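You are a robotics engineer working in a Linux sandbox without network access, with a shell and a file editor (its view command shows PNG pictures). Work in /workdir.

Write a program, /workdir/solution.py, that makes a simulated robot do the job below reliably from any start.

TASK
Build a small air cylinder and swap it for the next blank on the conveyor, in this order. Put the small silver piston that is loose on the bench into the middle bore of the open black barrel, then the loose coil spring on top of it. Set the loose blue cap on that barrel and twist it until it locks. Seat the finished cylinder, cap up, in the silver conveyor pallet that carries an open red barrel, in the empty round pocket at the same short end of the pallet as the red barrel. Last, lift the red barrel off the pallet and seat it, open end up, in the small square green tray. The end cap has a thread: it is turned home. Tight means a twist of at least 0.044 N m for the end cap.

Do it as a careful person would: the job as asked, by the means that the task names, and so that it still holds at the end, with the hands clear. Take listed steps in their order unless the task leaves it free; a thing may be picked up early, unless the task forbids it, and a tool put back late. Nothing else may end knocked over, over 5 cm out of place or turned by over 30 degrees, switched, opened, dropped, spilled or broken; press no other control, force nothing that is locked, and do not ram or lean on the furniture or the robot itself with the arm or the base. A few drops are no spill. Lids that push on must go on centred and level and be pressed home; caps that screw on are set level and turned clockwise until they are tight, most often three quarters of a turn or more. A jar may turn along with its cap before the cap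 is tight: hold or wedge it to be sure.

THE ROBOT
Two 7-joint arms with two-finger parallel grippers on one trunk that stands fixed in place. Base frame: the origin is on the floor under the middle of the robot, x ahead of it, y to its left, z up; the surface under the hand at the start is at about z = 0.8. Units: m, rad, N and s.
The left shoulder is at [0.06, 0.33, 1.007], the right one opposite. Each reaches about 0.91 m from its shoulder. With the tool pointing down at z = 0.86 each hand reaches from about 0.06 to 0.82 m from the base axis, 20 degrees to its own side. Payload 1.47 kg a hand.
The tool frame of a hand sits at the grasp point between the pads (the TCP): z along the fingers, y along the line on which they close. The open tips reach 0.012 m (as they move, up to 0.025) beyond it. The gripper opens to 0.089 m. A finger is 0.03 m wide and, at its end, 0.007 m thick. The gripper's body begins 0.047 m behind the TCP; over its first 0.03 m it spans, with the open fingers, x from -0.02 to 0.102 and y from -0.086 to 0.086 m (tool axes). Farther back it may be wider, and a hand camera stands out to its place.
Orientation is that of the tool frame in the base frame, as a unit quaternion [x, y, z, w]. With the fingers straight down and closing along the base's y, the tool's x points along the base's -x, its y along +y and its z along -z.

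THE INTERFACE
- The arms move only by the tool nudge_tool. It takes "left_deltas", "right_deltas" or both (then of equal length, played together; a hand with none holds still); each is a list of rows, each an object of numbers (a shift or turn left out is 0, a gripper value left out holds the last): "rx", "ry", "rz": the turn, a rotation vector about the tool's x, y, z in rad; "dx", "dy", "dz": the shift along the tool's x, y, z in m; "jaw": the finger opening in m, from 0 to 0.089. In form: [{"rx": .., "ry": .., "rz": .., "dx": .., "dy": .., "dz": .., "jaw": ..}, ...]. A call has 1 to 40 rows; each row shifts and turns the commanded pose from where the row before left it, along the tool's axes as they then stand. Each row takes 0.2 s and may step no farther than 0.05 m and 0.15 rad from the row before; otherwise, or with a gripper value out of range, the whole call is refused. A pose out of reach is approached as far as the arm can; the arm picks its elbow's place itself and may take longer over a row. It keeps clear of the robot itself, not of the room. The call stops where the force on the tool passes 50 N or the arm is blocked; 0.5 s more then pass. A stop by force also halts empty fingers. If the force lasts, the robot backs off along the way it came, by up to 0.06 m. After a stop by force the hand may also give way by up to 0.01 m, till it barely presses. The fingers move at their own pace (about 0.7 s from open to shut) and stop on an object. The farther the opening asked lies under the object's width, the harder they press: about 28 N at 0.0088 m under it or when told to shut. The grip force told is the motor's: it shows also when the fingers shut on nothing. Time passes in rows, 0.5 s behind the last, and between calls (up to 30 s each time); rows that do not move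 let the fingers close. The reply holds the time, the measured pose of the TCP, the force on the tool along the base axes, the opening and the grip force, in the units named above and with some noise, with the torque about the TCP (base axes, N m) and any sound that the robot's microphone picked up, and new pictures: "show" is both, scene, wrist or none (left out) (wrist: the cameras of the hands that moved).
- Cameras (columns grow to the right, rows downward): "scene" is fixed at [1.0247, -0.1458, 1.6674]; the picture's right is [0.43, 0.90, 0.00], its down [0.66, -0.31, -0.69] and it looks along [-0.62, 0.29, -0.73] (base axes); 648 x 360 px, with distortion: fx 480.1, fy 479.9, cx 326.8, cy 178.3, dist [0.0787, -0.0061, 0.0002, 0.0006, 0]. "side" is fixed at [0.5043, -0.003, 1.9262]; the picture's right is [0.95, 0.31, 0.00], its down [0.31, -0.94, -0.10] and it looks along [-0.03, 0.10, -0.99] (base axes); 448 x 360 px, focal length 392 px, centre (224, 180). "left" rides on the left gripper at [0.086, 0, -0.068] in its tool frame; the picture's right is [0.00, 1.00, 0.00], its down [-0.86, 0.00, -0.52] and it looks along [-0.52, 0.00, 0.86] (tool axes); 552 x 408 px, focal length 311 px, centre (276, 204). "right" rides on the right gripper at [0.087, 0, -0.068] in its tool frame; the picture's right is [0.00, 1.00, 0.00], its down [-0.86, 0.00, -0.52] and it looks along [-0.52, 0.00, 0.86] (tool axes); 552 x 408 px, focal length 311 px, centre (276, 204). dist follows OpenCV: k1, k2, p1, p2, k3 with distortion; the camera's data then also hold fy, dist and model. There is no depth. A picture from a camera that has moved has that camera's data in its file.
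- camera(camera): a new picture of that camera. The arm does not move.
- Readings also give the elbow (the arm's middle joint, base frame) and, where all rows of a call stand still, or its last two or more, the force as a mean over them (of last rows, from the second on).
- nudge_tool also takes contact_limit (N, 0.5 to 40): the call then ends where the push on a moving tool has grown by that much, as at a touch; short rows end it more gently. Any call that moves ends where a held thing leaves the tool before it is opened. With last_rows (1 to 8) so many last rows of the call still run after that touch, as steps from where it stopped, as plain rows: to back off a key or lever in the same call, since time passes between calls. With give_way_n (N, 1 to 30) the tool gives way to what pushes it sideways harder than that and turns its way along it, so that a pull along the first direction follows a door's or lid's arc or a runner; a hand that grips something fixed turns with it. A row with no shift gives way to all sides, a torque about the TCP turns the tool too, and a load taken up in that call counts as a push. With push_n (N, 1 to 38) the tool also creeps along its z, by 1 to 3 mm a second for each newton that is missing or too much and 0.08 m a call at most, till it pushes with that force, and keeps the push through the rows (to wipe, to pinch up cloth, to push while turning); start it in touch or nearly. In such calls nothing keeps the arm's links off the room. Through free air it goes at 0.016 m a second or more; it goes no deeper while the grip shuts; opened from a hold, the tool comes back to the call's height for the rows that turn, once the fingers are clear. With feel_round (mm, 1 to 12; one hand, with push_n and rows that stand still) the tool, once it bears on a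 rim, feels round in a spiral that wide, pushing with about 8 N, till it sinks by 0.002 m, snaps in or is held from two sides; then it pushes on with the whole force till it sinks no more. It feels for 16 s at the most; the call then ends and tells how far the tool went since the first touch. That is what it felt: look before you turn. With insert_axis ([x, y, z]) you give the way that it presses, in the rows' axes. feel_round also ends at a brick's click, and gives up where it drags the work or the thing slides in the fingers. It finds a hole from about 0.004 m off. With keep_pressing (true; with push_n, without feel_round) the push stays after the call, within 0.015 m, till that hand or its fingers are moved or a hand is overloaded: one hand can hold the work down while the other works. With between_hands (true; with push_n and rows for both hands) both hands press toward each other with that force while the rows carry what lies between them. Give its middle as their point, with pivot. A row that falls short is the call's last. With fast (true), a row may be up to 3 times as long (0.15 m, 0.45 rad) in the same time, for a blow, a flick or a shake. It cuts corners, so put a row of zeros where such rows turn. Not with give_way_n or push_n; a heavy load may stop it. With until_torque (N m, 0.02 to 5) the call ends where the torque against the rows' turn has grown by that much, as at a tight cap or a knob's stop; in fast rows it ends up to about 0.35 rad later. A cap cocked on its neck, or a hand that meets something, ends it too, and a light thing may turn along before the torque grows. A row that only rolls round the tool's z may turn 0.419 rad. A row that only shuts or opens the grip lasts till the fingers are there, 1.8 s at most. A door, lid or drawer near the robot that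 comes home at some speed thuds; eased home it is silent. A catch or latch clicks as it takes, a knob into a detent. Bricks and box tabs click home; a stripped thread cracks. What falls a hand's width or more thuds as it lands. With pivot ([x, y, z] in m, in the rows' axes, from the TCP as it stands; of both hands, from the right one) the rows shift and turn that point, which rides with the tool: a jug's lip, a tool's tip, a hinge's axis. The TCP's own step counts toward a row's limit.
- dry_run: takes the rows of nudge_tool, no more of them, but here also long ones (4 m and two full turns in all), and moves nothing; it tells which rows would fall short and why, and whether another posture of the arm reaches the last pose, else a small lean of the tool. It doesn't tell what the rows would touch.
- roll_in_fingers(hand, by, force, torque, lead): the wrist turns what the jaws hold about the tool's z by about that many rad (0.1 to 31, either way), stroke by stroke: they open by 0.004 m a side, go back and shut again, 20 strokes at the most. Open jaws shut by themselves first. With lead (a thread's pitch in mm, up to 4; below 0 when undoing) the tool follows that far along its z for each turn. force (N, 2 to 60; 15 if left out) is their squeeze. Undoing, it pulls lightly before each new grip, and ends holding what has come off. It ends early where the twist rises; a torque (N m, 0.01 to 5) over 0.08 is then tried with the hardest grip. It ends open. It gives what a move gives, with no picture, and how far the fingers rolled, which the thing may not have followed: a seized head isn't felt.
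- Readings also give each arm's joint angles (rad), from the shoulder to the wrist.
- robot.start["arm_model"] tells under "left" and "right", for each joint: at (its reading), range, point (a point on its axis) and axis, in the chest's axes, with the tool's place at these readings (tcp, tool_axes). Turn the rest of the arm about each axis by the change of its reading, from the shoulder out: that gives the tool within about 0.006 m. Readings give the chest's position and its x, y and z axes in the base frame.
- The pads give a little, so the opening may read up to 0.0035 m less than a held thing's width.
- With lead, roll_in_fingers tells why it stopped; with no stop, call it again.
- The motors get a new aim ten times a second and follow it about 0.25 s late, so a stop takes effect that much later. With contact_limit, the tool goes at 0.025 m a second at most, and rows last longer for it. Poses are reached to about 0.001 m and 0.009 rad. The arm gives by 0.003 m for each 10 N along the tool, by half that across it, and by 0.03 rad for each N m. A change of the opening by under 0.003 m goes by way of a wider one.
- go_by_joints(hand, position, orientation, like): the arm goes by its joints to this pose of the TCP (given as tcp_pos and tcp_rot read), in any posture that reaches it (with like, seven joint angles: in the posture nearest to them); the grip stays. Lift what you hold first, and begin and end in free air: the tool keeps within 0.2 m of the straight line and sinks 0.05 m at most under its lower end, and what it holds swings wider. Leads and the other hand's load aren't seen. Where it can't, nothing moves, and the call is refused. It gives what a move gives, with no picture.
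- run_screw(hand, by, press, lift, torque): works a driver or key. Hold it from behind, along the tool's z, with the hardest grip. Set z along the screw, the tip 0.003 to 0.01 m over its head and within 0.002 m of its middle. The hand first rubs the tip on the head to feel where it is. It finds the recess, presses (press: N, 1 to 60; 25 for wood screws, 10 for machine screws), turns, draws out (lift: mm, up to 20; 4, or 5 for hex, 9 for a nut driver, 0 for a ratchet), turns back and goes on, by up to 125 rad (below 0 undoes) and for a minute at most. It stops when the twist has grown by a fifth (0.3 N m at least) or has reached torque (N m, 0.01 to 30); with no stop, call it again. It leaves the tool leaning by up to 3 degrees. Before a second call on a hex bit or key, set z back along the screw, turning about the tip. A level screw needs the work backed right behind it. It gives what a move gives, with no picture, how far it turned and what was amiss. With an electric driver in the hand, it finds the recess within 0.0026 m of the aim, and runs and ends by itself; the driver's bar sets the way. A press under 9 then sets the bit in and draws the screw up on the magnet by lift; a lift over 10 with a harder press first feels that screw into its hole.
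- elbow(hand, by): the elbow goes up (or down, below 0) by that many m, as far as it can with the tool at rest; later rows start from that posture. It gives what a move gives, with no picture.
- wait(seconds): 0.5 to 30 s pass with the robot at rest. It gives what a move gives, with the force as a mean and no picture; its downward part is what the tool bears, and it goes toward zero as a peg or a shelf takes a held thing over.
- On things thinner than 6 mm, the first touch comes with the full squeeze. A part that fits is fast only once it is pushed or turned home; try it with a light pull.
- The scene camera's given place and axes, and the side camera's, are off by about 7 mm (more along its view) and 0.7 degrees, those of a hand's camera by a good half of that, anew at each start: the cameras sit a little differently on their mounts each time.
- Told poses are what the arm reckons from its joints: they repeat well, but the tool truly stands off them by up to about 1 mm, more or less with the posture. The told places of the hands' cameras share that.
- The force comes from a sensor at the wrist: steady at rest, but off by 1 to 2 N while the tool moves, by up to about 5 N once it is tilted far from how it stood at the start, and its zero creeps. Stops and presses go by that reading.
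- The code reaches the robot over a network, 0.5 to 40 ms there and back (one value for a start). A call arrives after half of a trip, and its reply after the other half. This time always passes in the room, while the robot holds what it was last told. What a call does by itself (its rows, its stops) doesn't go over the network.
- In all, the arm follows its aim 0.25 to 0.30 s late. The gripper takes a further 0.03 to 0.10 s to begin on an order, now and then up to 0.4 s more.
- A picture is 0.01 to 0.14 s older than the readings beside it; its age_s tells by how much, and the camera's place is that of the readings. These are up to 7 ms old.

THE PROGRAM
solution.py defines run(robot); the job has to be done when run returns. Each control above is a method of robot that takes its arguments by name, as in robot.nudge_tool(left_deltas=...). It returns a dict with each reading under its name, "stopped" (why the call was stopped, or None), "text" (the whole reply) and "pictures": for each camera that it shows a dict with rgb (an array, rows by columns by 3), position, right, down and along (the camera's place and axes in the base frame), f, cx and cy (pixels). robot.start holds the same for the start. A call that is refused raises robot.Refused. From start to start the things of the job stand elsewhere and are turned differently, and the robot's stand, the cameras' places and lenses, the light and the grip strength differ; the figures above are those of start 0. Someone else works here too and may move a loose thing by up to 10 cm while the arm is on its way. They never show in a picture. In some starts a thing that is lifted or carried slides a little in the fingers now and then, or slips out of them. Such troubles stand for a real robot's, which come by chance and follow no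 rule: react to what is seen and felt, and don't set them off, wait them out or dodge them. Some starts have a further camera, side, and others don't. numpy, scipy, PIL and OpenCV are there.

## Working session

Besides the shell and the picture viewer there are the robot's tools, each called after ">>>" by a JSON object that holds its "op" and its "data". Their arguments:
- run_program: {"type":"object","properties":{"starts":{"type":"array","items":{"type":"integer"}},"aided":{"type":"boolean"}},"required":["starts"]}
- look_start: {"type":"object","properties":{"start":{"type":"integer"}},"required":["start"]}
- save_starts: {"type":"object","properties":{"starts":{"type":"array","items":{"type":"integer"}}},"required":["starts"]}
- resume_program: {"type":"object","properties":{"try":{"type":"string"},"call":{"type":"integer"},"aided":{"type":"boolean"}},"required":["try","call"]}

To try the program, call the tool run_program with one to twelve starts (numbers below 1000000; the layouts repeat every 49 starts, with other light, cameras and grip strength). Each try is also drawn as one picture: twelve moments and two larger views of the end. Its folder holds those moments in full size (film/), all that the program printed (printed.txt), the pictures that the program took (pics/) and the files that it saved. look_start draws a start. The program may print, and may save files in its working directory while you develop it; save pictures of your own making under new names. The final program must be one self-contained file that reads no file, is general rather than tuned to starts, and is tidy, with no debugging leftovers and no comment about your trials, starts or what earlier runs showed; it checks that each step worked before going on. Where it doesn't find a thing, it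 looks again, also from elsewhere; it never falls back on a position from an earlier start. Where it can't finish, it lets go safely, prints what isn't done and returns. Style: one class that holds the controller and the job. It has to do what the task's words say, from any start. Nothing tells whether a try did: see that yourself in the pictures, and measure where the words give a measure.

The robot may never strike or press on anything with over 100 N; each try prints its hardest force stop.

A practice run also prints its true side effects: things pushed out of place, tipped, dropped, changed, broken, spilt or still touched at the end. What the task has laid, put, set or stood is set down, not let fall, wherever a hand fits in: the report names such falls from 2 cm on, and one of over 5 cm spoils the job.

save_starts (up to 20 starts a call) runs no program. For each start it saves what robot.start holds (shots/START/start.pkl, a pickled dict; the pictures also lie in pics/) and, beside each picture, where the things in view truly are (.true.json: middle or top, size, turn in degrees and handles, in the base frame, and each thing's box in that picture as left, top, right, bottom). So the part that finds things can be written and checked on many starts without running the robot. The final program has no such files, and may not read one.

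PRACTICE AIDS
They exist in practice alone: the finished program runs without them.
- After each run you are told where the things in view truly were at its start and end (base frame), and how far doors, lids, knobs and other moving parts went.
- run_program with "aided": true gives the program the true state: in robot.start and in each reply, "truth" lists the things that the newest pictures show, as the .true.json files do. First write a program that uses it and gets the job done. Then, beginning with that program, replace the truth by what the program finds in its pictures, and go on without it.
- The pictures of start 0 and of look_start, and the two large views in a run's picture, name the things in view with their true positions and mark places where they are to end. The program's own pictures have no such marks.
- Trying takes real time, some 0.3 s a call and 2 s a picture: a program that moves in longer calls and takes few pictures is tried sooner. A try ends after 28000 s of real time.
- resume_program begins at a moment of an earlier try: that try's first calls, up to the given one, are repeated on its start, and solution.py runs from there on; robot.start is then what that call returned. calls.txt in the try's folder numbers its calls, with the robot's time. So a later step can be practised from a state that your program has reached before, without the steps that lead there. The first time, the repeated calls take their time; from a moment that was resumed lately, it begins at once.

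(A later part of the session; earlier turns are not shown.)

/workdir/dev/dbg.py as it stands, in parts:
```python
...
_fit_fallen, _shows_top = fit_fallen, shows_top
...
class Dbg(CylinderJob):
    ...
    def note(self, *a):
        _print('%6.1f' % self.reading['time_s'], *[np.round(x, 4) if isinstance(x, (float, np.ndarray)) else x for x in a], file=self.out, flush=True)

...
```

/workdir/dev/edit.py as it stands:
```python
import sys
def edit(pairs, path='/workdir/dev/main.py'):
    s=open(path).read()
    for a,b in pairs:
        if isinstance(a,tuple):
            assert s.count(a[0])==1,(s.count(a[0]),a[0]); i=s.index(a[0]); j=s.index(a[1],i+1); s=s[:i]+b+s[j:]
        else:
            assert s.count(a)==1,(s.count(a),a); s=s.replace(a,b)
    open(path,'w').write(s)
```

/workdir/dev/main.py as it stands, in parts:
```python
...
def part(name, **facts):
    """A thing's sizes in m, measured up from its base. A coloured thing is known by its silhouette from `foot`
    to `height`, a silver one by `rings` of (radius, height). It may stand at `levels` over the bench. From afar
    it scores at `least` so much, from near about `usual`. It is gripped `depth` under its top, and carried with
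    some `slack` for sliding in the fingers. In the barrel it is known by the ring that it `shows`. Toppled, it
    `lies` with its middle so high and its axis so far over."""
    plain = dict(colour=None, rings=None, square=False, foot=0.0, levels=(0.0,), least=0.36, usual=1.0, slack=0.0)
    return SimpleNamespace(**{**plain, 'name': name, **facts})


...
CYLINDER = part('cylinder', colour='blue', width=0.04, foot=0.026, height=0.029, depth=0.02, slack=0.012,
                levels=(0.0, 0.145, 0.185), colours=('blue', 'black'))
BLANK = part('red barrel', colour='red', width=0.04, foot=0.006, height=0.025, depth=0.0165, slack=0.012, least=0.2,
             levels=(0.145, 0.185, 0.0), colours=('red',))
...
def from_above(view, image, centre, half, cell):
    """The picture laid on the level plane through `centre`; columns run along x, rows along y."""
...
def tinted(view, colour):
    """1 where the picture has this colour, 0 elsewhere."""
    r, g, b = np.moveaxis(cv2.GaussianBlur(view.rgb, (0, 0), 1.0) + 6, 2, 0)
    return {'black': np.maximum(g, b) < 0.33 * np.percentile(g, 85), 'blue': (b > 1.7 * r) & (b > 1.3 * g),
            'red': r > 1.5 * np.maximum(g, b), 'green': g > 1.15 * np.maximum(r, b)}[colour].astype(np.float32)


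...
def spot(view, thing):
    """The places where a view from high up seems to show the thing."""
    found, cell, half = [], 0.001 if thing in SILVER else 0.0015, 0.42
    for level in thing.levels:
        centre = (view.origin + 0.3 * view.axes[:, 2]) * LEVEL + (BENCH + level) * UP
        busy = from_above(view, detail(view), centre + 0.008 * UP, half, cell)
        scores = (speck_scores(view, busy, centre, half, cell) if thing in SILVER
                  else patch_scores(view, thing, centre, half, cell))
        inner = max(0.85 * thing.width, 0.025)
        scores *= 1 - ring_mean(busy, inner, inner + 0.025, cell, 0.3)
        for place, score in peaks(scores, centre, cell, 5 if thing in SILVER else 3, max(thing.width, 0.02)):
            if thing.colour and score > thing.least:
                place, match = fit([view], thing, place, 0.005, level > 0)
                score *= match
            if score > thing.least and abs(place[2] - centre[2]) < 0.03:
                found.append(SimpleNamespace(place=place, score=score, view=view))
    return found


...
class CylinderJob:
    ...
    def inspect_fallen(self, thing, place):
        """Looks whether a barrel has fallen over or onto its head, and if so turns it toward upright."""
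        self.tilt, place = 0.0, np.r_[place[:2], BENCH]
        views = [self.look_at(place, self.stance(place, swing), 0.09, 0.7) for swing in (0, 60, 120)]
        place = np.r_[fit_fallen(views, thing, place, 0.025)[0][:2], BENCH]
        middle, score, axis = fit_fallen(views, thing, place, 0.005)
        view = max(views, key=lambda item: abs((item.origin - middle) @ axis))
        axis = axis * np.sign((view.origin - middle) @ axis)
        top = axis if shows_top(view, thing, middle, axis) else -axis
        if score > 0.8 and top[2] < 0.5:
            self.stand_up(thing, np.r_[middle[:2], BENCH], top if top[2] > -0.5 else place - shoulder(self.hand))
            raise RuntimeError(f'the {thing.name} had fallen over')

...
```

```bash
cd /workdir; cat dev/dbg.py dev/e15.py dev/lib.py dev/brief.py; ls runs | tail -5; ls runs/039_start65
```

```text
import pickle, sys
np.set_printoptions(precision=4, suppress=True, linewidth=200)
TRUE = {'piston': 'small piston', 'spring': 'coil spring', 'cap': 'end cap', 'black barrel': 'narrow-bore barrel',
        'cylinder': 'narrow-bore barrel', 'red barrel': 'wide-bore barrel', 'tray': 'green sample tray', 'pocket': 'pallet 07 front left pocket'}
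FITS = []
TRACE = (CYLINDER, BLANK)
_fit, _fit_mount, _print, _fit_toppled, _relief = fit, fit_mount, print, fit_toppled, relief


def fit_toppled(views, thing, *a):
    r = _fit_toppled(views, thing, *a); FITS.append(('lying', round(float(r[1]), 2))); return r


def relief(*a):
    r = _relief(*a); FITS.append(('relief', round(r, 3))); return r


def fit(views, thing, *a, **k):
    r = _fit(views, thing, *a, **k); FITS.append((thing.name, round(float(r[1]), 2))); return r


_fit_fallen, _shows_top = fit_fallen, shows_top


def fit_fallen(*a):
    r = _fit_fallen(*a); JOB.note('   fallen', r[0], round(float(r[1]), 3), r[2]); return r


def shows_top(view, thing, middle, axis):
    face = np.mgrid[-0.011:0.011:15j, -0.011:0.011:15j].T @ np.linalg.svd([axis])[2][1:]
    pixels = project(view, middle + thing.height / 2 * axis + face)
    r = _shows_top(view, thing, middle, axis)
    JOB.note('   face', r, float(np.mean(sample(tinted(view, 'blue'), pixels))), float(np.std(sample(np.log(view.rgb[..., 0] + 20), pixels)))); return r


def fit_mount(*a):
    r = _fit_mount(*a); JOB.note('mount', (r[0] * 1000).round(1), r[1], r[2]); return r


def print(*a):
    _print(*a); JOB.note('PRINT', *a)


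def mm(v):
    return (np.array(v) * 1000).round(1)


class Dbg(CylinderJob):
    def __init__(self, robot):
        self.out = open('say.txt', 'w'); self.log = []; self.truth = {}; self.calls = 0; self.aim = np.zeros(3)
        super().__init__(robot)
        self.learn(robot.start)

    def learn(self, r):
        for t in r.get('truth', []) or []:
            k = (t['name'], 'top' in t); old = self.truth.get(k)
            if t.get('centre', [0, 0])[1] < -0.6 and t['centre'][0] > 0.68: continue
            self.truth[k] = t
            if old and t.get('centre', [0])[0] < 0.68 and old.get('centre', [0])[0] < 0.68 and 'pallet' not in t['name'] and 'centre' in t and 'tilt' in t and (np.linalg.norm(np.array(t['centre']) - old['centre']) > 0.004 or abs(t['tilt'] - old['tilt']) > 3):
                self.note('      NOW', t['name'], t['centre'], 'tilt', t['tilt'], 'was', old['centre'])

    def note(self, *a):
        _print('%6.1f' % self.reading['time_s'], *[np.round(x, 4) if isinstance(x, (float, np.ndarray)) else x for x in a], file=self.out, flush=True)

    def state(self, tag):
        r, h = self.reading, self.hand
        self.note(tag, 'call', self.calls, h, r[h + '_tcp_pos'], 'F', r[h + '_ft_force'], 'jaw', r[h + '_opening'], r[h + '_grasp_force'], (r['stopped'] or '')[:130])

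    def nudge(self, rows, **o):
        self.calls += 1
        try:
            return super().nudge(rows, **o)
        finally:
            extra = [l for l in self.reading['text'].split('\n') if l and not l.startswith(('left', 'right', 'time', 'chest', 'stopped', 'stops so far'))]
            st = self.reading['stopped']
            if (st and 'changed by as much' not in st and 'torque grew' not in st) or extra:
                self.state('STOP' if st else 'msg')
                if extra: self.note('   ', extra)

    def look(self):
        self.calls += 1
        r = self.robot.camera(camera=self.hand); self.learn(r)
        pic = r['pictures'][self.hand]
        f, names = sys._getframe(1), []
        while f and f.f_code.co_name != 'complete':
            if f.f_code.co_name not in names + ['look_at', '<listcomp>', '<genexpr>', '<lambda>', 'find']: names.append(f.f_code.co_name)
            f = f.f_back
        tag = '<'.join(names[:3])
        self.log.append(dict(tag=tag, call=self.calls, hand=self.hand, pic={k: v for k, v in pic.items() if k != 'rgb'}, truth=dict(self.truth), mount=self.mount.get(self.hand), pose=self.pose(),
                             held=self.held and (self.held.thing.name, self.held.point.copy()), jaw=self.reading[self.hand + '_opening']))
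        self.note('look', len(self.log) - 1, tag, 'call', self.calls)
        self.view = as_view(pic, self.mount.get(self.hand, np.zeros(6)))
        return self.view

    def off(self, thing, p):
        t = self.truth.get((TRUE[thing.name], False)) or self.truth.get((TRUE[thing.name], True))
        return ('off', mm((p - np.array(t.get('centre') or t['top']))[:2]), 'tilt', t.get('tilt')) if t else ()

    def search(self, thing):
        p = super().search(thing); self.note('   found', thing.name, p, *self.off(thing, p)); return p

    def overview(self, place, swing):
        self.note('   overview of', place, swing); return super().overview(place, swing)

    def examine(self, thing, place):
        FITS.clear(); p = super().examine(thing, place)
        self.note('   located', thing.name, p, FITS[:4], *(self.off(thing, p) if p is not None else ())); return p

    def identify(self, thing, place):
        FITS.clear(); p = None
        try:
            p = super().identify(thing, place); return p
        finally:
            self.note('   located', thing.name, p, FITS[:4], *(self.off(thing, p) if p is not None else ()))

    def stand_up(self, thing, place, top):
        self.note('   stand up', thing.name, place, np.degrees(np.arctan2(top[1], top[0])).round(), *self.off(thing, place), 'yaw', self.truth.get((TRUE[thing.name], False), {}).get('yaw'))
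        super().stand_up(thing, place, top)

    def follow_slide(self):
        before = self.held.point.copy(); super().follow_slide()
        if self.held.thing in TRACE:
            t = self.truth.get((TRUE[self.held.thing.name], False)) if 'truth' in self.robot.start else None
            self.note('   SLIDE', mm(self.pose()[1] @ (self.held.point - before)), *(('true-believed', mm(np.array(t['centre']) - self.held_base() - 0.0125 * UP), 'tilt', t['tilt']) if t else ()))

    def set_down(self):
        self.state('set down'); super().set_down()

    def way_is_free(self, a, b):
        r = super().way_is_free(a, b); self.log[-1]['ends'] = (a, b); self.note('   way', r, crowding(self.view, a, b)); return r

    def roomiest(self, place, width, swings):
        r = super().roomiest(place, width, swings)
        if r != swings[0]: self.note('   roomiest', r, [round(clutter(self.view, place, width, self.stance(place, s)), 2) for s in swings])
        return r

    def centre(self, place, axes):
        self.aim = place; n = self.calls; super().centre(place, axes); self.note('   centred in', self.calls - n, mm((self.held_base() - place)[:2]))

    def lower(self, distance, force, step=0.001):
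        r = super().lower(distance, force, step)
        if self.held and (r or step == 0.001):
            extra = ()
            self.note('   PECK', self.held.thing.name, r, 'z', mm(self.held_base()[2] - BENCH), 'drift', mm((self.held_base() - self.aim)[:2]), 'F', self.reading[self.hand + '_ft_force'], 'call', self.calls, *extra)
        return r

    def touch(self, *a, **k):
        r = super().touch(*a, **k); self.note('   top', r * 1000); return r

    def twist(self, *a):
        r = super().twist(*a); self.note('   twist', np.degrees(r), self.pose()[0], self.reading[self.hand + '_moment']); return r

    def in_bore(self, thing):
        r = super().in_bore(thing); b = self.places[BARREL.name]
        self.note('   in bore', r, glint(self.view, b, *thing.shows) - glint(self.view, b, 0.0105, 0.023)); return r

    def pick(self, thing):
        super().pick(thing); self.state('PICKED ' + thing.name)

    def complete(self, step):
        self.note('STEP', 'call', self.calls, self.hand); return super().complete(step)

    def save(self):
        pickle.dump(self.log, open('log.pkl', 'wb'))


def run(robot):
    global JOB
    JOB = Dbg(robot)
    try:
        JOB.run()
    except Exception:
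        import traceback; JOB.note(traceback.format_exc())
    finally:
        JOB.save()

ATTEMPTS = 6
MODE = 'blank'


class Exp(Dbg):
    def forget(self, thing, place):
        self.places.pop(thing.name, None)
        self.last_seen[thing.name] = self.last_held[thing.name] = place

    def topple(self, thing, swing, flip):
        self.use_hand_for(self.mark, thing, tilts=(0.0, 0.54, 0.75))
        self.pick(thing)
        spot_ = self.home
        axes = self.stance(spot_, self.held.swing)
        self.travel(spot_ + 0.015 * UP - axes @ self.held.point, axes)
        self.set_down()
        self.tilt = 0.0
        place = self.locate(thing)
        top = -turn((self.bearing(place) + SIDE[self.hand] * np.radians(swing)) * UP)[:, 0]
        self.grip(part(thing.name, width=0.04, height=0.04), place, 110, 0.035, lean=-0.14)
        self.lift(0.012)
        self.go(self.goal[self.hand][0], self.facing(place, swing))
        self.go(self.goal[self.hand][0], self.facing(place, swing, 1.1))
        self.lower(0.03, 3)
        at, axes = self.pose()
        self.release()
        place = np.r_[(at + 0.005 * axes[:, 2])[:2], BENCH]
        self.unwind()
        if flip:
            self.grip(part(thing.name, width=0.04, height=0.04), place, (swing + 180) % 360 - 70, 0.035, lean=-0.14)
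            self.lift(0.012)
            self.go(self.goal[self.hand][0], self.facing(place, 240))
            self.go(self.goal[self.hand][0], self.facing(place, 240, 1.1))
            self.lower(0.03, 3)
            self.release()
            self.unwind()
        self.forget(thing, place)
        self.note('TOPPLED', thing.name, swing, flip)

    def bare(self):
        tray = self.find(TRAY)
        for dx in (0.12, 0.16, 0.2):
            for dy in (0, 0.05, -0.05, 0.1, -0.1):
                p = tray + turn(-0.0 * UP) @ [-dx, dy, 0]
                if all(np.hypot(*(np.array(t['centre'])[:2] - p[:2])) > 0.09 for t in self.truth.values() if 'centre' in t) and min(flat_distance(p, shoulder(h)) for h in ['left']) < 0.6:
                    return p

    def run(self):
        rng = np.random.RandomState(int(abs(self.reading['left_tcp_pos'][0]) * 1e4))
        if MODE == 'blank':
            thing, self.mark = BLANK, TRAY
            self.complete(lambda: self.use_hand_for(TRAY, BLANK, tilts=(0.0, 0.54, 0.75)))
            self.home = self.bare(); self.note('HOME', self.home)
        else:
            thing = self.mark = CYLINDER
            for step in (lambda: self.load(PISTON), lambda: self.load(SPRING), self.set_cap, self.tighten):
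                self.complete(step)
            self.home = self.find(CYLINDER)
        for flip in (False, False, True):
            swing = rng.uniform(200, 270) if flip else rng.uniform(150, 280)
            if flip: swing = rng.uniform(250, 275)
            self.attempt = 0
            try:
                self.topple(thing, swing, flip)
            except RuntimeError as e:
                self.note('TOPPLE FAILED', e); self.recover()
            self.note('RESULT', self.complete(lambda: (self.use_hand_for(self.mark, thing, tilts=(0.0, 0.54, 0.75)), self.locate(thing))))


def run(robot):
    global JOB
    JOB = Exp(robot)
    try:
        JOB.run()
    except Exception:
        import traceback; JOB.note(traceback.format_exc())
    finally:
        JOB.save()
import pickle,sys,glob,json,warnings,time
exec(open('/workdir/dev/main.py').read())
np.set_printoptions(precision=2,suppress=True,linewidth=200)
TRUE = {'piston': 'small piston', 'spring': 'coil spring', 'cap': 'end cap', 'black barrel': 'narrow-bore barrel',
        'cylinder': 'narrow-bore barrel', 'red barrel': 'wide-bore barrel', 'tray': 'green sample tray', 'pocket': 'pallet 07 front left pocket'}
def V(e,mount=None):
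    m=e.get('mount') if mount is None else mount
    return as_view(e['pic'],np.zeros(6) if m is None else m)
def load(run):
    d=sorted(glob.glob(f'/workdir/runs/*{run}'))[-1]; L=pickle.load(open(d+'/log.pkl','rb'))
    fs=[f for f in sorted(glob.glob(d+'/pics/*.png'),key=lambda f:int(f.split('/')[-1].split('_')[0])) if '/000_' not in f]
    for e,f in zip(L,fs[-len(L):]):
        if 'rgb' not in e['pic']: e['pic']['rgb']=cv2.imread(f)[:,:,::-1].copy()
    return L
def tru(e,name):
    t=e['truth'].get((TRUE.get(name,name),False)); return None if t is None else np.array(t['centre'])
def grid(ims,n,out='/workdir/pics/z.png'):
    ims=[i if i.ndim==3 else cv2.cvtColor(i.astype(np.uint8),cv2.COLOR_GRAY2BGR) for i in ims]
    while len(ims)%n: ims.append(ims[0]*0)
    cv2.imwrite(out,np.vstack([np.hstack(ims[i:i+n]) for i in range(0,len(ims),n)]).astype(np.uint8))
def crop(v,P,w=40,gamma=0.7,size=320,text='',marks=()):
    u=project(v,P); k=size/(2*w)
    M=np.array([[k,0,size/2-k*u[0]],[0,k,size/2-k*u[1]]])
    im=cv2.warpAffine(((v.rgb[:,:,::-1]/255.)**gamma*255).astype(np.uint8),M,(size,size),flags=cv2.INTER_CUBIC)
    for Q in marks:
        for q in project(v,Q): cv2.circle(im,tuple(int(round(x)) for x in M@np.r_[q,1]),0,(0,0,255),-1)
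    cv2.putText(im,text,(3,15),0,0.5,(0,255,255),1); return im
def circ(c,r,z,n=40):
    a=np.linspace(0,2*np.pi,n,endpoint=False); return c+np.c_[r*np.cos(a),r*np.sin(a),0*a+z]
def start_views(s):
    d=pickle.load(open(f'/workdir/shots/{s}/start.pkl','rb'))
    T={}
    for f in glob.glob(f'/workdir/shots/{s}/pics/*.true.json'):
        for t in json.load(open(f))['things']: T[t['name']]=t
    return [V({'pic':d['pictures'][c]}) for c in SIDE],{k:np.array(t.get('centre') or t['top']) for k,t in T.items()}
"""one-paragraph digest of runs: python dev/brief.py 019"""
import sys,glob,re
for d in sorted(glob.glob(f'/workdir/runs/{sys.argv[1]}*'),key=lambda d:(d.split('/')[-1][:3],int(d.split('start')[-1]))):
    T=open(d+'/say.txt').read().split('\n'); out=[]; pecks={}; low=[]
    for l in T:
        if 'PECK' in l: w=l.split('PECK ')[1].split(); pecks.setdefault(w[0],[]).append(re.search(r' z (\S+)',l).group(1))
        if 'PRINT' in l or 'STOP' in l or 'msg' in l or "['" in l or 'Error' in l: out.append(l.strip()[:230])
        if 'NOW' in l and int(l.split('tilt ')[1].split()[0])>3: out.append(l.strip())
        if 'SLIDE' in l and '[0. 0. 0.]' not in l: out.append(l.strip())
        if ' way ' in l and 'PRINT' not in l: pecks.setdefault('way',[]).append(l.split()[-1][:4])
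        if '  top ' in l: pecks.setdefault('top',[]).append(l.split()[-1][:4])
        if 'twist' in l: pecks.setdefault('twist',[]).append(l.split()[2][:4])
        if 'in bore' in l: pecks.setdefault('bore',[]).append(l.split()[-1][:4])
        if 'mount' in l: pecks.setdefault('mount',[]).append(l.split()[-1][:4])
        if 'located' in l and 'None' not in l.split('[(')[0]:
            n,s=max([x for x in re.findall(r"\('([a-z ]+)', ([\d.-]+)\)",l) if x[0] not in('relief','lying')],key=lambda x:float(x[1]))
            if float(s)<(0.33 if n in('piston','spring') else 0.72): low.append(f'{n} {s}')
        m=re.search(r"'relief', ([\d.]+)",l)
        if m and float(m.group(1))>0.03: low.append('relief '+m.group(1))
    print(d.split('/')[-1],sum(' look ' in l for l in T),'pics',' '.join(f"{k}:{','.join(v)}" for k,v in pecks.items()),'LOW',low)
    for l in out[:int(sys.argv[2]) if len(sys.argv)>2 else 8]:
        if 'job is done' not in l and 'that is the' not in l: print('     ',l)
    if 'job is done' not in ''.join(T): print('      ***** FAILED')
038_start87
038_start88
039_start65
039_start72
039_start79
calls.txt
film
film.png
log.pkl
pics
printed.txt
say.txt
solution.py
```

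```bash
cd /workdir; for s in 79 72; do echo "== $s"; grep -v ' look \|SLIDE' runs/039_start$s/say.txt | cut -c1-190; done
```

```text
== 79
   0.0 STEP call 0 None
   0.0    overview of [ 0.5135 -0.0559  0.8   ] 60
   7.3    found tray [ 0.5153 -0.0537  0.8   ] off [ 5.3 -0.7] tilt 0
   7.3    overview of [0.7214 0.2113 0.9645] 60
  16.2    found red barrel [0.712  0.2086 0.9678] off [1.  0.6] tilt 0
  28.3 mount [-0.6 -1.9  7.1  1.8  1.4 -0.6] [ 0.5099 -0.053   0.8   ] 0.95
  35.9    top 0.2855
  43.2    top 0.4855
  44.0 HOME [0.3899 0.047  0.8   ]
  49.0    face True 0.0 0.478
  55.2    top 0.7802
  55.9    located red barrel [0.7103 0.208  0.965 ] [('red barrel', 0.94), ('red barrel', 0.94)] off [-0.7 -0. ] tilt 0
  64.5 PICKED red barrel call 39 left [0.7065, 0.2091, 1.0224] F [0.2, -0.4, 0.0] jaw 0.0396 21.0 
  70.8 set down call 43 left [0.3873, 0.0495, 0.8512] F [0.4, 0.0, -0.3] jaw 0.0396 20.5 
  74.7    PECK red barrel True z 1.5 drift [390.1  47.6] F [0.2, 0.0, -0.4] call 44
  82.5    face True 0.0 0.3573
  89.0    top 0.9995
  89.8    located red barrel [0.3905 0.047  0.8   ] [('red barrel', 0.8), ('red barrel', 0.74)] off [-0.5 -0. ] tilt 0
 111.4    PECK red barrel True z 18.8 drift [418.   53.5] F [-0.2, -0.6, 1.4] call 60
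 121.5 TOPPLED red barrel 233.1379 False
 121.5 STEP call 63 left
 121.5    overview of [0.3939 0.0481 0.8   ] 60
 123.3       NOW wide-bore barrel [0.394, 0.048, 0.82] tilt 90 was [0.391, 0.047, 0.812]
 123.3    overview of [0.3947 0.049  0.8   ] 150
 128.0    found red barrel [0.3954 0.0499 0.8   ] off [1.4 1.9] tilt 90
 135.3    located red barrel None [('red barrel', 0.38), ('red barrel', 0.31)]
 143.1    fallen [0.3934 0.0479 0.82  ] 0.921 [0.9903 0.1392 0.    ]
 143.1    fallen [0.3934 0.0479 0.82  ] 0.926 [0.9903 0.1392 0.    ]
 143.1    face True 0.0 0.2818
 143.1    stand up red barrel [0.3934 0.0479 0.8   ] -172.0 off [-0.6 -0.1] tilt 90 yaw -78.0
 157.5 set down call 84 left [0.3949, 0.0478, 0.8419] F [0.3, -0.2, -0.2] jaw 0.0396 20.8 
 160.3    PECK red barrel True z 1.0 drift [396.1  48.6] F [0.2, -0.2, 0.2] call 85
 166.2 PRINT Trouble: the red barrel had fallen over.
 173.2    located red barrel None [('red barrel', 0.21), ('red barrel', 0.33)]
 181.0    fallen [0.3953 0.0464 0.82  ] 0.916 [0.848  0.5299 0.    ]
 181.0    fallen [0.3963 0.0464 0.82  ] 0.921 [0.9135 0.4067 0.    ]
 181.0    face False 0.0 0.0752
 181.0    stand up red barrel [0.3963 0.0464 0.8   ] 24.0 off [0.3 0.4] tilt 90 yaw 120.0
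 194.4 set down call 106 left [0.3972, 0.0461, 0.843] F [-0.3, -0.7, 0.4] jaw 0.0399 21.2 
 199.2    PECK red barrel True z 13.7 drift [424.4  56.2] F [0.1, -0.7, 1.1] call 107
 209.5 PRINT Trouble: the red barrel had fallen over.
 213.9       NOW wide-bore barrel [0.404, 0.046, 0.812] tilt 0 was [0.396, 0.046, 0.82]
 213.9    face True 0.0 0.3813
 219.8    top 1.0191
 220.5    located red barrel [0.4037 0.0464 0.7999] [('red barrel', 0.82), ('red barrel', 0.81)] off [-0.3  0.4] tilt 0
 220.5 RESULT True
 222.7    face True 0.0 0.3621
 229.0    top 0.7157
 229.8    located red barrel [0.4039 0.046  0.7999] [('red barrel', 0.79), ('red barrel', 0.79)] off [-0.1  0. ] tilt 0
 229.8    roomiest 30 [0.05, 0.02, 0.06, 0.12, 0.09, 0.1]
 238.8 PICKED red barrel call 130 left [0.4039, 0.0461, 0.8527] F [0.3, -0.1, -0.4] jaw 0.0396 20.3 
 241.7 set down call 133 left [0.3893, 0.0479, 0.8473] F [0.3, -0.2, -0.1] jaw 0.0396 21.0 
 245.6    PECK red barrel True z -0.1 drift [389.6  47. ] F [0.4, -0.2, 0.2] call 134
 250.8       NOW wide-bore barrel [0.39, 0.047, 0.812] tilt 0 was [0.404, 0.046, 0.812]
 250.8    face True 0.0 0.3654
 257.3    top 1.1925
 258.1    located red barrel [0.3894 0.0476 0.8002] [('red barrel', 0.77), ('red barrel', 0.75)] off [-0.6  0.6] tilt 0
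 280.4    PECK red barrel True z 18.1 drift [408.8  24.9] F [0.7, -0.2, 0.5] call 151
 290.4 TOPPLED red barrel 171.5219 False
 290.4 STEP call 154 left
 290.4    overview of [0.3917 0.0444 0.8   ] 60
 292.2       NOW wide-bore barrel [0.393, 0.043, 0.82] tilt 90 was [0.39, 0.047, 0.812]
 292.2    overview of [0.3939 0.0445 0.8   ] 150
 295.8    found red barrel [0.3912 0.0443 0.8   ] off [-1.8  1.3] tilt 90
 303.2    located red barrel None [('red barrel', 0.26), ('red barrel', 0.29)]
 312.2    fallen [0.3922 0.0433 0.82  ] 0.92 [-0.5592  0.829   0.    ]
 312.2    fallen [0.3922 0.0433 0.82  ] 0.923 [-0.5592  0.829   0.    ]
 312.2    face False 0.0 0.062
 312.2    stand up red barrel [0.3922 0.0433 0.8   ] 124.0 off [-0.8  0.3] tilt 90 yaw -140.0
 325.2 set down call 175 left [0.3918, 0.0426, 0.8418] F [0.0, -0.1, -0.1] jaw 0.0396 20.5 
 328.3    PECK red barrel True z -0.1 drift [393.2  43.4] F [0.3, -0.3, 0.4] call 176
 334.2 PRINT Trouble: the red barrel had fallen over.
 340.0    located red barrel None [('red barrel', 0.21), ('red barrel', 0.32)]
 349.1    fallen [0.3929 0.0437 0.82  ] 0.919 [0.9135 0.4067 0.    ]
 349.1    fallen [0.3929 0.0437 0.82  ] 0.919 [0.9135 0.4067 0.    ]
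 349.1    face False 0.0 0.0703
 349.1    stand up red barrel [0.3929 0.0437 0.8   ] 24.0 off [-0.1 -0.3] tilt 90 yaw 118.0
 362.5 set down call 197 left [0.3932, 0.0441, 0.8413] F [-0.5, -0.6, 0.4] jaw 0.0399 20.9 
 367.0    PECK red barrel True z 13.5 drift [420.6  54.2] F [-0.1, -0.5, 0.9] call 198
 377.1 PRINT Trouble: the red barrel had fallen over.
 381.5       NOW wide-bore barrel [0.303, 0.055, 0.812] tilt 0 was [0.393, 0.044, 0.82]
 384.2    located red barrel None [('red barrel', 0.0), ('red barrel', 0.0)]
 391.9    fallen [0.3891 0.0219 0.8125] 0.0 [0. 0. 1.]
 391.9    fallen [0.3891 0.0169 0.8125] 0.0 [0. 0. 1.]
 391.9    face False 0.0 0.0885
 391.9 PRINT Trouble: the red barrel is not where it was seen.
 393.0    overview of [0.4041 0.0469 0.8   ] 60
 398.7    overview of [0.303  0.0555 0.8   ] 150
 402.1    found red barrel [0.3013 0.0573 0.8   ] off [-1.7  2.3] tilt 0
 406.6    face True 0.0 0.3329
 412.7    top 1.0299
 413.4    located red barrel [0.3029 0.0549 0.8001] [('red barrel', 0.74), ('red barrel', 0.75)] off [-0.1 -0.1] tilt 0
 413.4 RESULT True
 415.5    face True 0.0 0.3291
 421.4    top 0.9074
 422.1    located red barrel [0.303  0.0551 0.8   ] [('red barrel', 0.75), ('red barrel', 0.79)] off [-0.   0.1] tilt 0
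 422.1    roomiest 30 [0.13, 0.03, 0.05, 0.12, 0.12, 0.17]
 431.2 PICKED red barrel call 238 left [0.3027, 0.0554, 0.8528] F [-0.2, 0.2, -0.5] jaw 0.0399 20.8 
 434.2 set down call 241 left [0.3894, 0.0477, 0.8488] F [-0.1, 0.2, -0.3] jaw 0.0399 20.5 
 438.4    PECK red barrel True z -0.3 drift [390.   47.3] F [0.1, 0.0, -0.2] call 242
 443.6       NOW wide-bore barrel [0.39, 0.047, 0.812] tilt 0 was [0.303, 0.055, 0.812]
 443.6    face True 0.0 0.3675
 449.4    top 1.1623
 450.2    located red barrel [0.3896 0.0473 0.7999] [('red barrel', 0.75), ('red barrel', 0.75)] off [-0.4  0.3] tilt 0
 472.8    PECK red barrel True z 19.0 drift [406.7  70.6] F [-1.0, -0.4, 1.1] call 259
 507.4    PECK red barrel True z 17.8 drift [417.9  59.4] F [-0.6, -0.7, 0.9] call 271
 517.5 TOPPLED red barrel 274.3814 True
 517.5 STEP call 274 left
 517.5    overview of [0.3917 0.0502 0.8   ] 60
 520.4       NOW wide-bore barrel [0.404, 0.051, 0.812] tilt 0 was [0.39, 0.047, 0.812]
 520.4    overview of [0.4023 0.0505 0.8   ] 150
 524.0    found red barrel [0.4018 0.0527 0.8   ] off [-2.2  1.7] tilt 0
 528.6    face True 0.0 0.3698
 534.5    top 1.2423
 535.4    located red barrel [0.4036 0.0508 0.8   ] [('red barrel', 0.77), ('red barrel', 0.76)] off [-0.4 -0.2] tilt 0
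 535.4 RESULT True
== 72
   0.0 STEP call 0 None
   0.0    overview of [ 0.5376 -0.1283  0.8   ] 60
   7.2    found tray [ 0.5285 -0.1225  0.8   ] off [ 0.5 -1.5] tilt 0
   7.2    overview of [0.7324 0.206  0.957 ] 60
  15.8    found red barrel [0.7199 0.2106 0.9609] off [8.9 2.6] tilt 0
  28.1 mount [ 2.3 -3.2 -0.8  6.9  3.9  5.6] [ 0.5278 -0.1217  0.8   ] 0.9389
  35.8    top 0.1855
  43.2    top 0.1855
  44.0 HOME [ 0.3278 -0.1717  0.8   ]
  50.1    face True 0.0 0.4444
  57.5    top 0.5514
  58.3    located red barrel [0.7103 0.2076 0.9649] [('red barrel', 1.0), ('red barrel', 1.0)] off [-0.7 -0.4] tilt 0
  66.6 PICKED red barrel call 41 left [0.7064, 0.2084, 1.0215] F [0.1, -0.7, 0.5] jaw 0.0396 27.7 
  73.6 set down call 45 left [0.3253, -0.1682, 0.8522] F [0.2, -0.5, 0.1] jaw 0.0396 26.7 
  77.3    PECK red barrel True z 3.6 drift [ 328.1 -171.2] F [0.4, -0.4, 0.6] call 46
  84.5    face True 0.0 0.2963
  91.2    top 0.0305
  91.9    located red barrel [ 0.3276 -0.172   0.7999] [('red barrel', 0.88), ('red barrel', 0.74)] off [-0.4 -1. ] tilt 0
 113.8    PECK red barrel True z 20.3 drift [ 356.6 -171.5] F [0.4, -0.5, 0.7] call 62
 123.6 TOPPLED red barrel 243.7776 False
 123.6 STEP call 65 left
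 123.6    overview of [ 0.3314 -0.1723  0.8   ] 60
 126.4       NOW wide-bore barrel [0.33, -0.172, 0.82] tilt 90 was [0.328, -0.171, 0.812]
 126.4    overview of [ 0.3325 -0.1715  0.8   ] 150
 129.9    found red barrel [ 0.3285 -0.1703  0.8   ] off [-1.5  1.7] tilt 90
 150.5 mount [ 1.1  0.2 -2.3  2.  -0.9  0.2] [ 0.5277 -0.1207  0.8   ] 0.9639
 159.3    top 0.2787
 166.5    top 0.3787
 172.7    located red barrel None [('red barrel', 0.26), ('red barrel', 0.31)]
 181.7    fallen [ 0.3295 -0.1723  0.82  ] 0.947 [-0.9976  0.0698  0.    ]
 181.7    fallen [ 0.3295 -0.1723  0.82  ] 0.945 [1. 0. 0.]
 181.7    face False 0.0 0.0544
 181.7    stand up red barrel [ 0.3295 -0.1723  0.8   ] -180.0 off [-0.5 -0.3] tilt 90 yaw -88.0
 195.3 set down call 109 right [0.3299, -0.1717, 0.8417] F [-0.1, 0.0, -0.1] jaw 0.0396 26.8 
 198.6    PECK red barrel True z -0.0 drift [ 330.7 -172.8] F [-0.2, -0.2, 0.5] call 110
 204.7 PRINT Trouble: the red barrel had fallen over.
 210.7    located red barrel None [('red barrel', 0.24), ('red barrel', 0.29)]
 219.6    fallen [ 0.3311 -0.1727  0.82  ] 0.952 [-0.766   0.6428  0.    ]
 219.6    fallen [ 0.3311 -0.1717  0.82  ] 0.949 [-0.7193  0.6947  0.    ]
 219.6    face False 0.0 0.0909
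 219.6    stand up red barrel [ 0.3311 -0.1717  0.8   ] -44.0 off [-0.9  0.3] tilt 90 yaw 49.0
 233.7 set down call 131 right [0.3311, -0.172, 0.8422] F [0.8, -0.1, 2.0] jaw 0.04 26.9 
 238.2    PECK red barrel True z 13.9 drift [ 356.2 -186.5] F [1.0, -0.1, 2.3] call 132
 247.9 PRINT Trouble: the red barrel had fallen over.
 251.6       NOW wide-bore barrel [0.34, -0.173, 0.812] tilt 0 was [0.332, -0.172, 0.82]
 251.6    face True 0.0 0.3716
 257.6    top -0.5588
 258.3    located red barrel [ 0.3397 -0.173   0.7998] [('red barrel', 0.93), ('red barrel', 0.92)] off [-0.3  0. ] tilt 0
 258.3 RESULT True
 260.4    face True 0.0 0.3614
 267.1    top -0.3362
 267.9    located red barrel [ 0.3395 -0.1729  0.8   ] [('red barrel', 0.94), ('red barrel', 0.86)] off [-0.5  1.1] tilt 0
 276.4 PICKED red barrel call 154 right [0.3395, -0.1735, 0.8529] F [-0.2, -0.1, -0.3] jaw 0.04 25.6 
 279.2 set down call 157 right [0.3273, -0.1728, 0.8483] F [-0.1, 0.0, -0.4] jaw 0.04 25.4 
 280.4    PECK red barrel True z 15.1 drift [ 328.1 -172.2] F [0.2, -0.1, 2.3] call 158
 285.6       NOW wide-bore barrel [0.327, -0.166, 0.812] tilt 0 was [0.34, -0.174, 0.812]
 285.6    face True 0.0 0.3753
 291.7    top -0.2293
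 292.4    located red barrel [ 0.3268 -0.1656  0.7998] [('red barrel', 0.92), ('red barrel', 0.87)] off [-0.2  0.4] tilt 0
 313.9    PECK red barrel True z 19.0 drift [ 351.7 -181.1] F [1.2, 0.0, 2.4] call 175
 323.8 TOPPLED red barrel 243.3952 False
 323.8 STEP call 178 right
 323.8    overview of [ 0.3299 -0.1675  0.8   ] 60
 325.5       NOW wide-bore barrel [0.33, -0.169, 0.82] tilt 90 was [0.327, -0.166, 0.812]
 325.5    overview of [ 0.3327 -0.1705  0.8   ] 150
 329.1    found red barrel [ 0.3324 -0.1727  0.8   ] off [ 2.4 -3.7] tilt 90
 336.3    located red barrel None [('red barrel', 0.25), ('red barrel', 0.35)]
 345.3    fallen [ 0.3294 -0.1687  0.82  ] 0.942 [-0.8829  0.4695  0.    ]
 345.3    fallen [ 0.3304 -0.1687  0.82  ] 0.952 [-0.8829  0.4695  0.    ]
 345.3    face True 0.0 0.2932
 345.3    stand up red barrel [ 0.3304 -0.1687  0.8   ] 152.0 off [0.4 0.3] tilt 90 yaw 59.0
 365.5 set down call 200 right [0.3302, -0.1686, 0.8418] F [1.1, 0.2, 1.3] jaw 0.0396 26.4 
 370.0    PECK red barrel True z 13.9 drift [ 349.6 -188.2] F [0.6, 0.7, 2.0] call 201
 380.0 PRINT Trouble: the red barrel had fallen over.
 383.5       NOW wide-bore barrel [0.335, -0.174, 0.812] tilt 0 was [0.33, -0.169, 0.82]
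 383.5    face True 0.0 0.3801
 389.7    top -0.0582
 390.4    located red barrel [ 0.3345 -0.173   0.8   ] [('red barrel', 0.92), ('red barrel', 0.92)] off [-0.5  1. ] tilt 0
 390.4 RESULT True
 392.5    face True 0.0 0.3594
 398.6    top -0.467
 399.3    located red barrel [ 0.3344 -0.1732  0.7999] [('red barrel', 0.87), ('red barrel', 0.79)] off [-0.6  0.8] tilt 0
 407.9 PICKED red barrel call 223 right [0.3346, -0.1735, 0.8525] F [-0.5, 0.0, -0.6] jaw 0.04 26.5 
 410.8 set down call 226 right [0.3275, -0.1714, 0.8486] F [-0.3, 0.1, -0.3] jaw 0.04 26.2 
 414.8    PECK red barrel True z -0.2 drift [ 328.1 -171.8] F [-0.3, 0.3, 0.2] call 227
 419.6       NOW wide-bore barrel [0.329, -0.172, 0.812] tilt 0 was [0.335, -0.174, 0.812]
 419.6    face True 0.0 0.3478
 425.8    top -0.322
 426.5    located red barrel [ 0.3283 -0.1719  0.8   ] [('red barrel', 0.86), ('red barrel', 0.86)] off [-0.7  0.1] tilt 0
 448.3    PECK red barrel True z 20.8 drift [ 347.5 -193.5] F [0.7, 0.7, 2.2] call 244
 484.5    PECK red barrel True z 14.6 drift [ 354.7 -188.9] F [1.0, 0.1, 2.5] call 257
 494.4 TOPPLED red barrel 256.9626 True
 494.4 STEP call 260 right
 494.4    overview of [ 0.3299 -0.1748  0.8   ] 60
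 496.1       NOW wide-bore barrel [0.337, -0.176, 0.812] tilt 0 was [0.329, -0.172, 0.812]
 496.1    overview of [ 0.3355 -0.1756  0.8   ] 150
 499.7    found red barrel [ 0.3365 -0.1753  0.8   ] off [-0.5  0.7] tilt 0
 504.3    face True 0.0 0.3524
 510.6    top -0.8344
 511.3    located red barrel [ 0.3359 -0.1753  0.7998] [('red barrel', 0.9), ('red barrel', 0.89)] off [-1.1  0.7] tilt 0
 511.3 RESULT True
```

```bash
cd /workdir; for s in 65; do echo "== $s"; grep -v ' look \|SLIDE' runs/039_start$s/say.txt | cut -c1-220 | head -50; done
```

```text
== 65
   0.0 STEP call 0 None
   0.0    overview of [0.3946 0.4377 0.8   ] 60
  13.6    found tray [0.3874 0.4364 0.8   ] off [-4.6  2.4] tilt 0
  13.6    overview of [0.3987 0.6954 0.9451] 60
  16.9    found red barrel [0.3847 0.6901 0.9523] off [-6.3  5.1] tilt 0
  30.4 mount [ -5.3  -1.4 -11.6  -4.7  -0.6   6.5] [0.3915 0.434  0.8   ] 0.9639
  39.5    top 0.2787
  46.8    top 0.2787
  47.7 HOME [0.2715 0.434  0.8   ]
  55.3    face True 0.0 0.436
  62.7    top 1.2801
  63.5    located red barrel [0.3907 0.6843 0.965 ] [('red barrel', 0.94), ('red barrel', 0.95)] off [-0.3 -0.7] tilt 0
  63.5    roomiest 30 [0.52, 0.29, 0.27, 0.33, 0.36, 0.49]
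  73.3 PICKED red barrel call 41 left [0.3911, 0.6843, 1.0179] F [0.0, -0.2, -0.4] jaw 0.0399 21.7 
  78.3 set down call 44 left [0.272, 0.4332, 0.8479] F [0.0, -0.2, -0.3] jaw 0.0399 21.9 
  82.1    PECK red barrel True z 0.4 drift [272.7 433.7] F [-0.2, 0.0, 0.1] call 45
  83.7 msg call 46 left [0.2729, 0.4333, 0.8335] F [-0.1, -0.2, 0.0] jaw 0.0481 0.1 
  83.7     ['heard: thud, thud']
  88.5 STOP call 50 left [0.2662, 0.4752, 0.8775] F [-0.3, -3.6, 1.0] jaw 0.0888 0.1 stopped in row 3 (left hand): the force on the tool passed its limit at 58 N (the readings are from after the stop); the commanded
  88.5 TOPPLE FAILED the hand was stopped on its way
  89.3 STEP call 51 left
  89.3    overview of [0.2727 0.4337 0.8   ] 60
  93.5       NOW wide-bore barrel [0.214, 0.493, 0.012] tilt 180 was [0.391, 0.685, 0.977]
  93.5    overview of [0.2727 0.4337 0.8   ] 150
  97.1    overview of [0.35  0.5   0.945] 60
 100.6    overview of [0.55  0.5   0.945] 60
 102.8    overview of [0.35  0.25  0.945] 60
 105.6    overview of [0.55  0.25  0.945] 60
 107.8    overview of [0.35  0.    0.945] 60
 110.4    overview of [0.55  0.    0.945] 60
 112.6    overview of [ 0.35  -0.3    0.945] 60
 122.2    overview of [ 0.55  -0.3    0.945] 60
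 124.4    overview of [0.35  0.5   0.945] 150
 129.8    overview of [0.55  0.5   0.945] 150
 132.2    overview of [0.35  0.25  0.945] 150
 135.0    overview of [0.55  0.25  0.945] 150
 137.2    overview of [0.35  0.    0.945] 150
 140.0    overview of [0.55  0.    0.945] 150
 142.0    overview of [ 0.35  -0.3    0.945] 150
 148.2    overview of [ 0.55  -0.3    0.945] 150
 150.4 PRINT Trouble: the red barrel is nowhere to be seen.
 150.4    overview of [0.2727 0.4337 0.8   ] 60
 157.6    overview of [0.2727 0.4337 0.8   ] 150
 162.4    overview of [0.35  0.5   0.945] 60
 165.8    overview of [0.55  0.5   0.945] 60
 168.0    overview of [0.35  0.25  0.945] 60
 170.8    overview of [0.55  0.25  0.945] 60
 173.0    overview of [0.35  0.    0.945] 60
 176.8    overview of [0.55  0.    0.945] 60
 179.1    overview of [ 0.35  -0.3    0.945] 60
```

View /workdir/runs/039_start65/film.png

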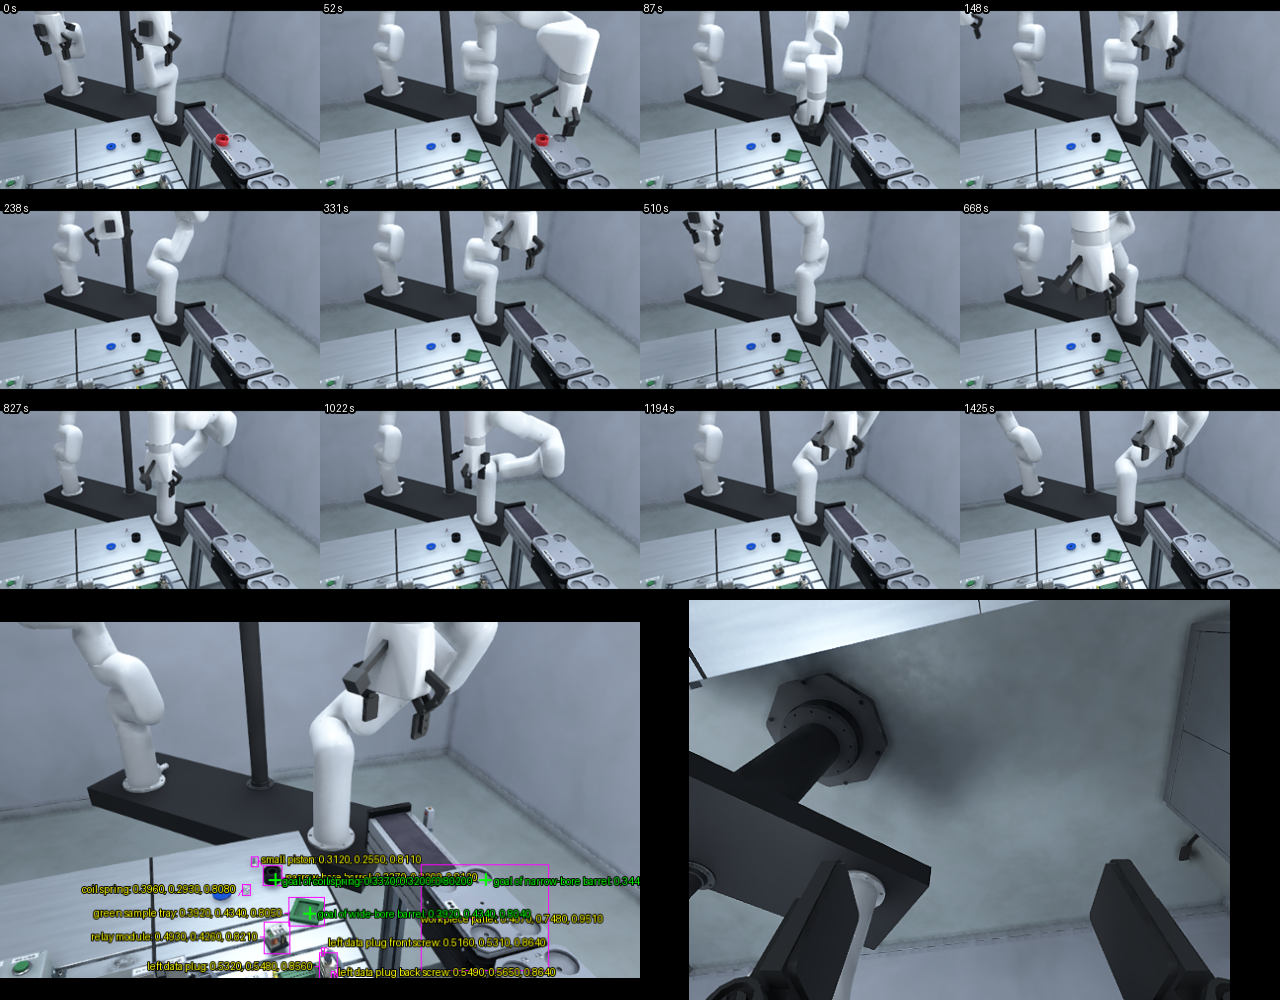

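```bash
cd /workdir; ls runs/039_start65/pics | head -20; grep ' look ' runs/039_start65/say.txt | head -14; sed -n 40,56p runs/039_start65/calls.txt | cut -c1-200
```

```text
000_left.json
000_left.png
000_right.json
000_right.png
000_scene.json
000_scene.png
000_side.json
000_side.png
005_left.json
005_left.png
007_left.json
007_left.png
011_left.json
011_left.png
014_left.json
014_left.png
017_left.json
017_left.png
019_left.json
019_left.png
  13.6 look 0 overview<search<use_hand_for call 3
  16.9 look 1 overview<search<use_hand_for call 5
  20.6 look 2 calibrate<use_hand_for call 8
  23.4 look 3 calibrate<use_hand_for call 11
  26.1 look 4 calibrate<use_hand_for call 13
  28.7 look 5 calibrate<use_hand_for call 15
  30.4 look 6 calibrate<use_hand_for call 17
  55.3 look 7 examine<locate<pick call 31
  93.5 look 8 overview<search<use_hand_for call 55
  97.1 look 9 overview<search<use_hand_for call 57
 100.6 look 10 overview<search<use_hand_for call 59
 102.8 look 11 overview<search<use_hand_for call 61
 105.6 look 12 overview<search<use_hand_for call 63
 107.8 look 13 overview<search<use_hand_for call 65
40 72.3 s nudge_tool
41 73.3 s nudge_tool
42 74.3 s nudge_tool
43 76.3 s nudge_tool
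44 78.3 s nudge_tool
45 82.1 s nudge_tool
46 83.7 s nudge_tool
47 84.9 s nudge_tool
48 85.7 s nudge_tool
49 87.5 s nudge_tool
50 88.5 s nudge_tool
51 89.3 s nudge_tool
52 90.7 s nudge_tool
53 92.3 s nudge_tool
54 93.5 s nudge_tool
55 93.5 s camera
56 97.1 s nudge_tool
```

```bash
cd /workdir/dev; cat > /tmp/e.py <<'EOF'
from edit import edit
edit([
('''    some `slack` for sliding in the fingers. In the barrel it is known by the ring that it `shows`. Toppled, it
    `lies` with its middle so high and its axis so far over."""
    plain = dict(colour=None, rings=None, square=False, foot=0.0, levels=(0.0,), least=0.36, usual=1.0, slack=0.0)
''','''    some `slack` for sliding in the fingers. In the barrel it is known by the ring that it `shows`. Toppled, it
    `lies` with its middle so high and its axis so far over, or is known by all its `colours`."""
    plain = dict(colour=None, rings=None, square=False, foot=0.0, levels=(0.0,), least=0.36, usual=1.0, slack=0.0)
'''),
('''BLANK = part('red barrel',''','''FALLEN_CYLINDER = part('cylinder', colour='black', width=0.04, height=0.029, least=0.2)
BLANK = part('red barrel','''),
('''                found.append(SimpleNamespace(place=place, score=score, view=view))
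    return found
''','''                found.append(SimpleNamespace(place=place, score=score, view=view))
    return found + (spot(view, FALLEN_CYLINDER) if thing is CYLINDER else [])
'''),
('''        if score > 0.8 and top[2] < 0.5:
''','''        own = max(np.nanmean(from_above(item, tinted(item, thing.colour), middle, 0.035, 0.001)) for item in views)
        if score > 0.8 and own > 0.008 and top[2] < 0.5:
'''),
],'main.py')
edit([
("place, (swing + 180) % 360 - 70, 0.035","place, swing - 70, 0.035"),
("for flip in (False, False, True):","for flip in FLIPS:"),
("MODE = 'blank'","MODE = 'cylinder'\nFLIPS = (False, True, False)"),
("if flip: swing = rng.uniform(250, 275)","if flip: swing = rng.uniform(230, 260)"),
],'e15.py')
edit([
('''    r = _fit_fallen(*a); JOB.note('   fallen', r[0], round(float(r[1]), 3), r[2]); return r''',
'''    r = _fit_fallen(*a); JOB.note('   fallen', r[0], round(float(r[1]), 3), r[2], 'own', [round(float(np.nanmean(from_above(v, tinted(v, a[1].colour), r[0], 0.035, 0.001))), 3) for v in a[0]]); return r''')],'dbg.py')
EOF
PYTHONPATH=. python /tmp/e.py; cat main.py dbg.py e15.py > ../solution.py; python -m py_compile ../solution.py
```

```text
(no output)
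```

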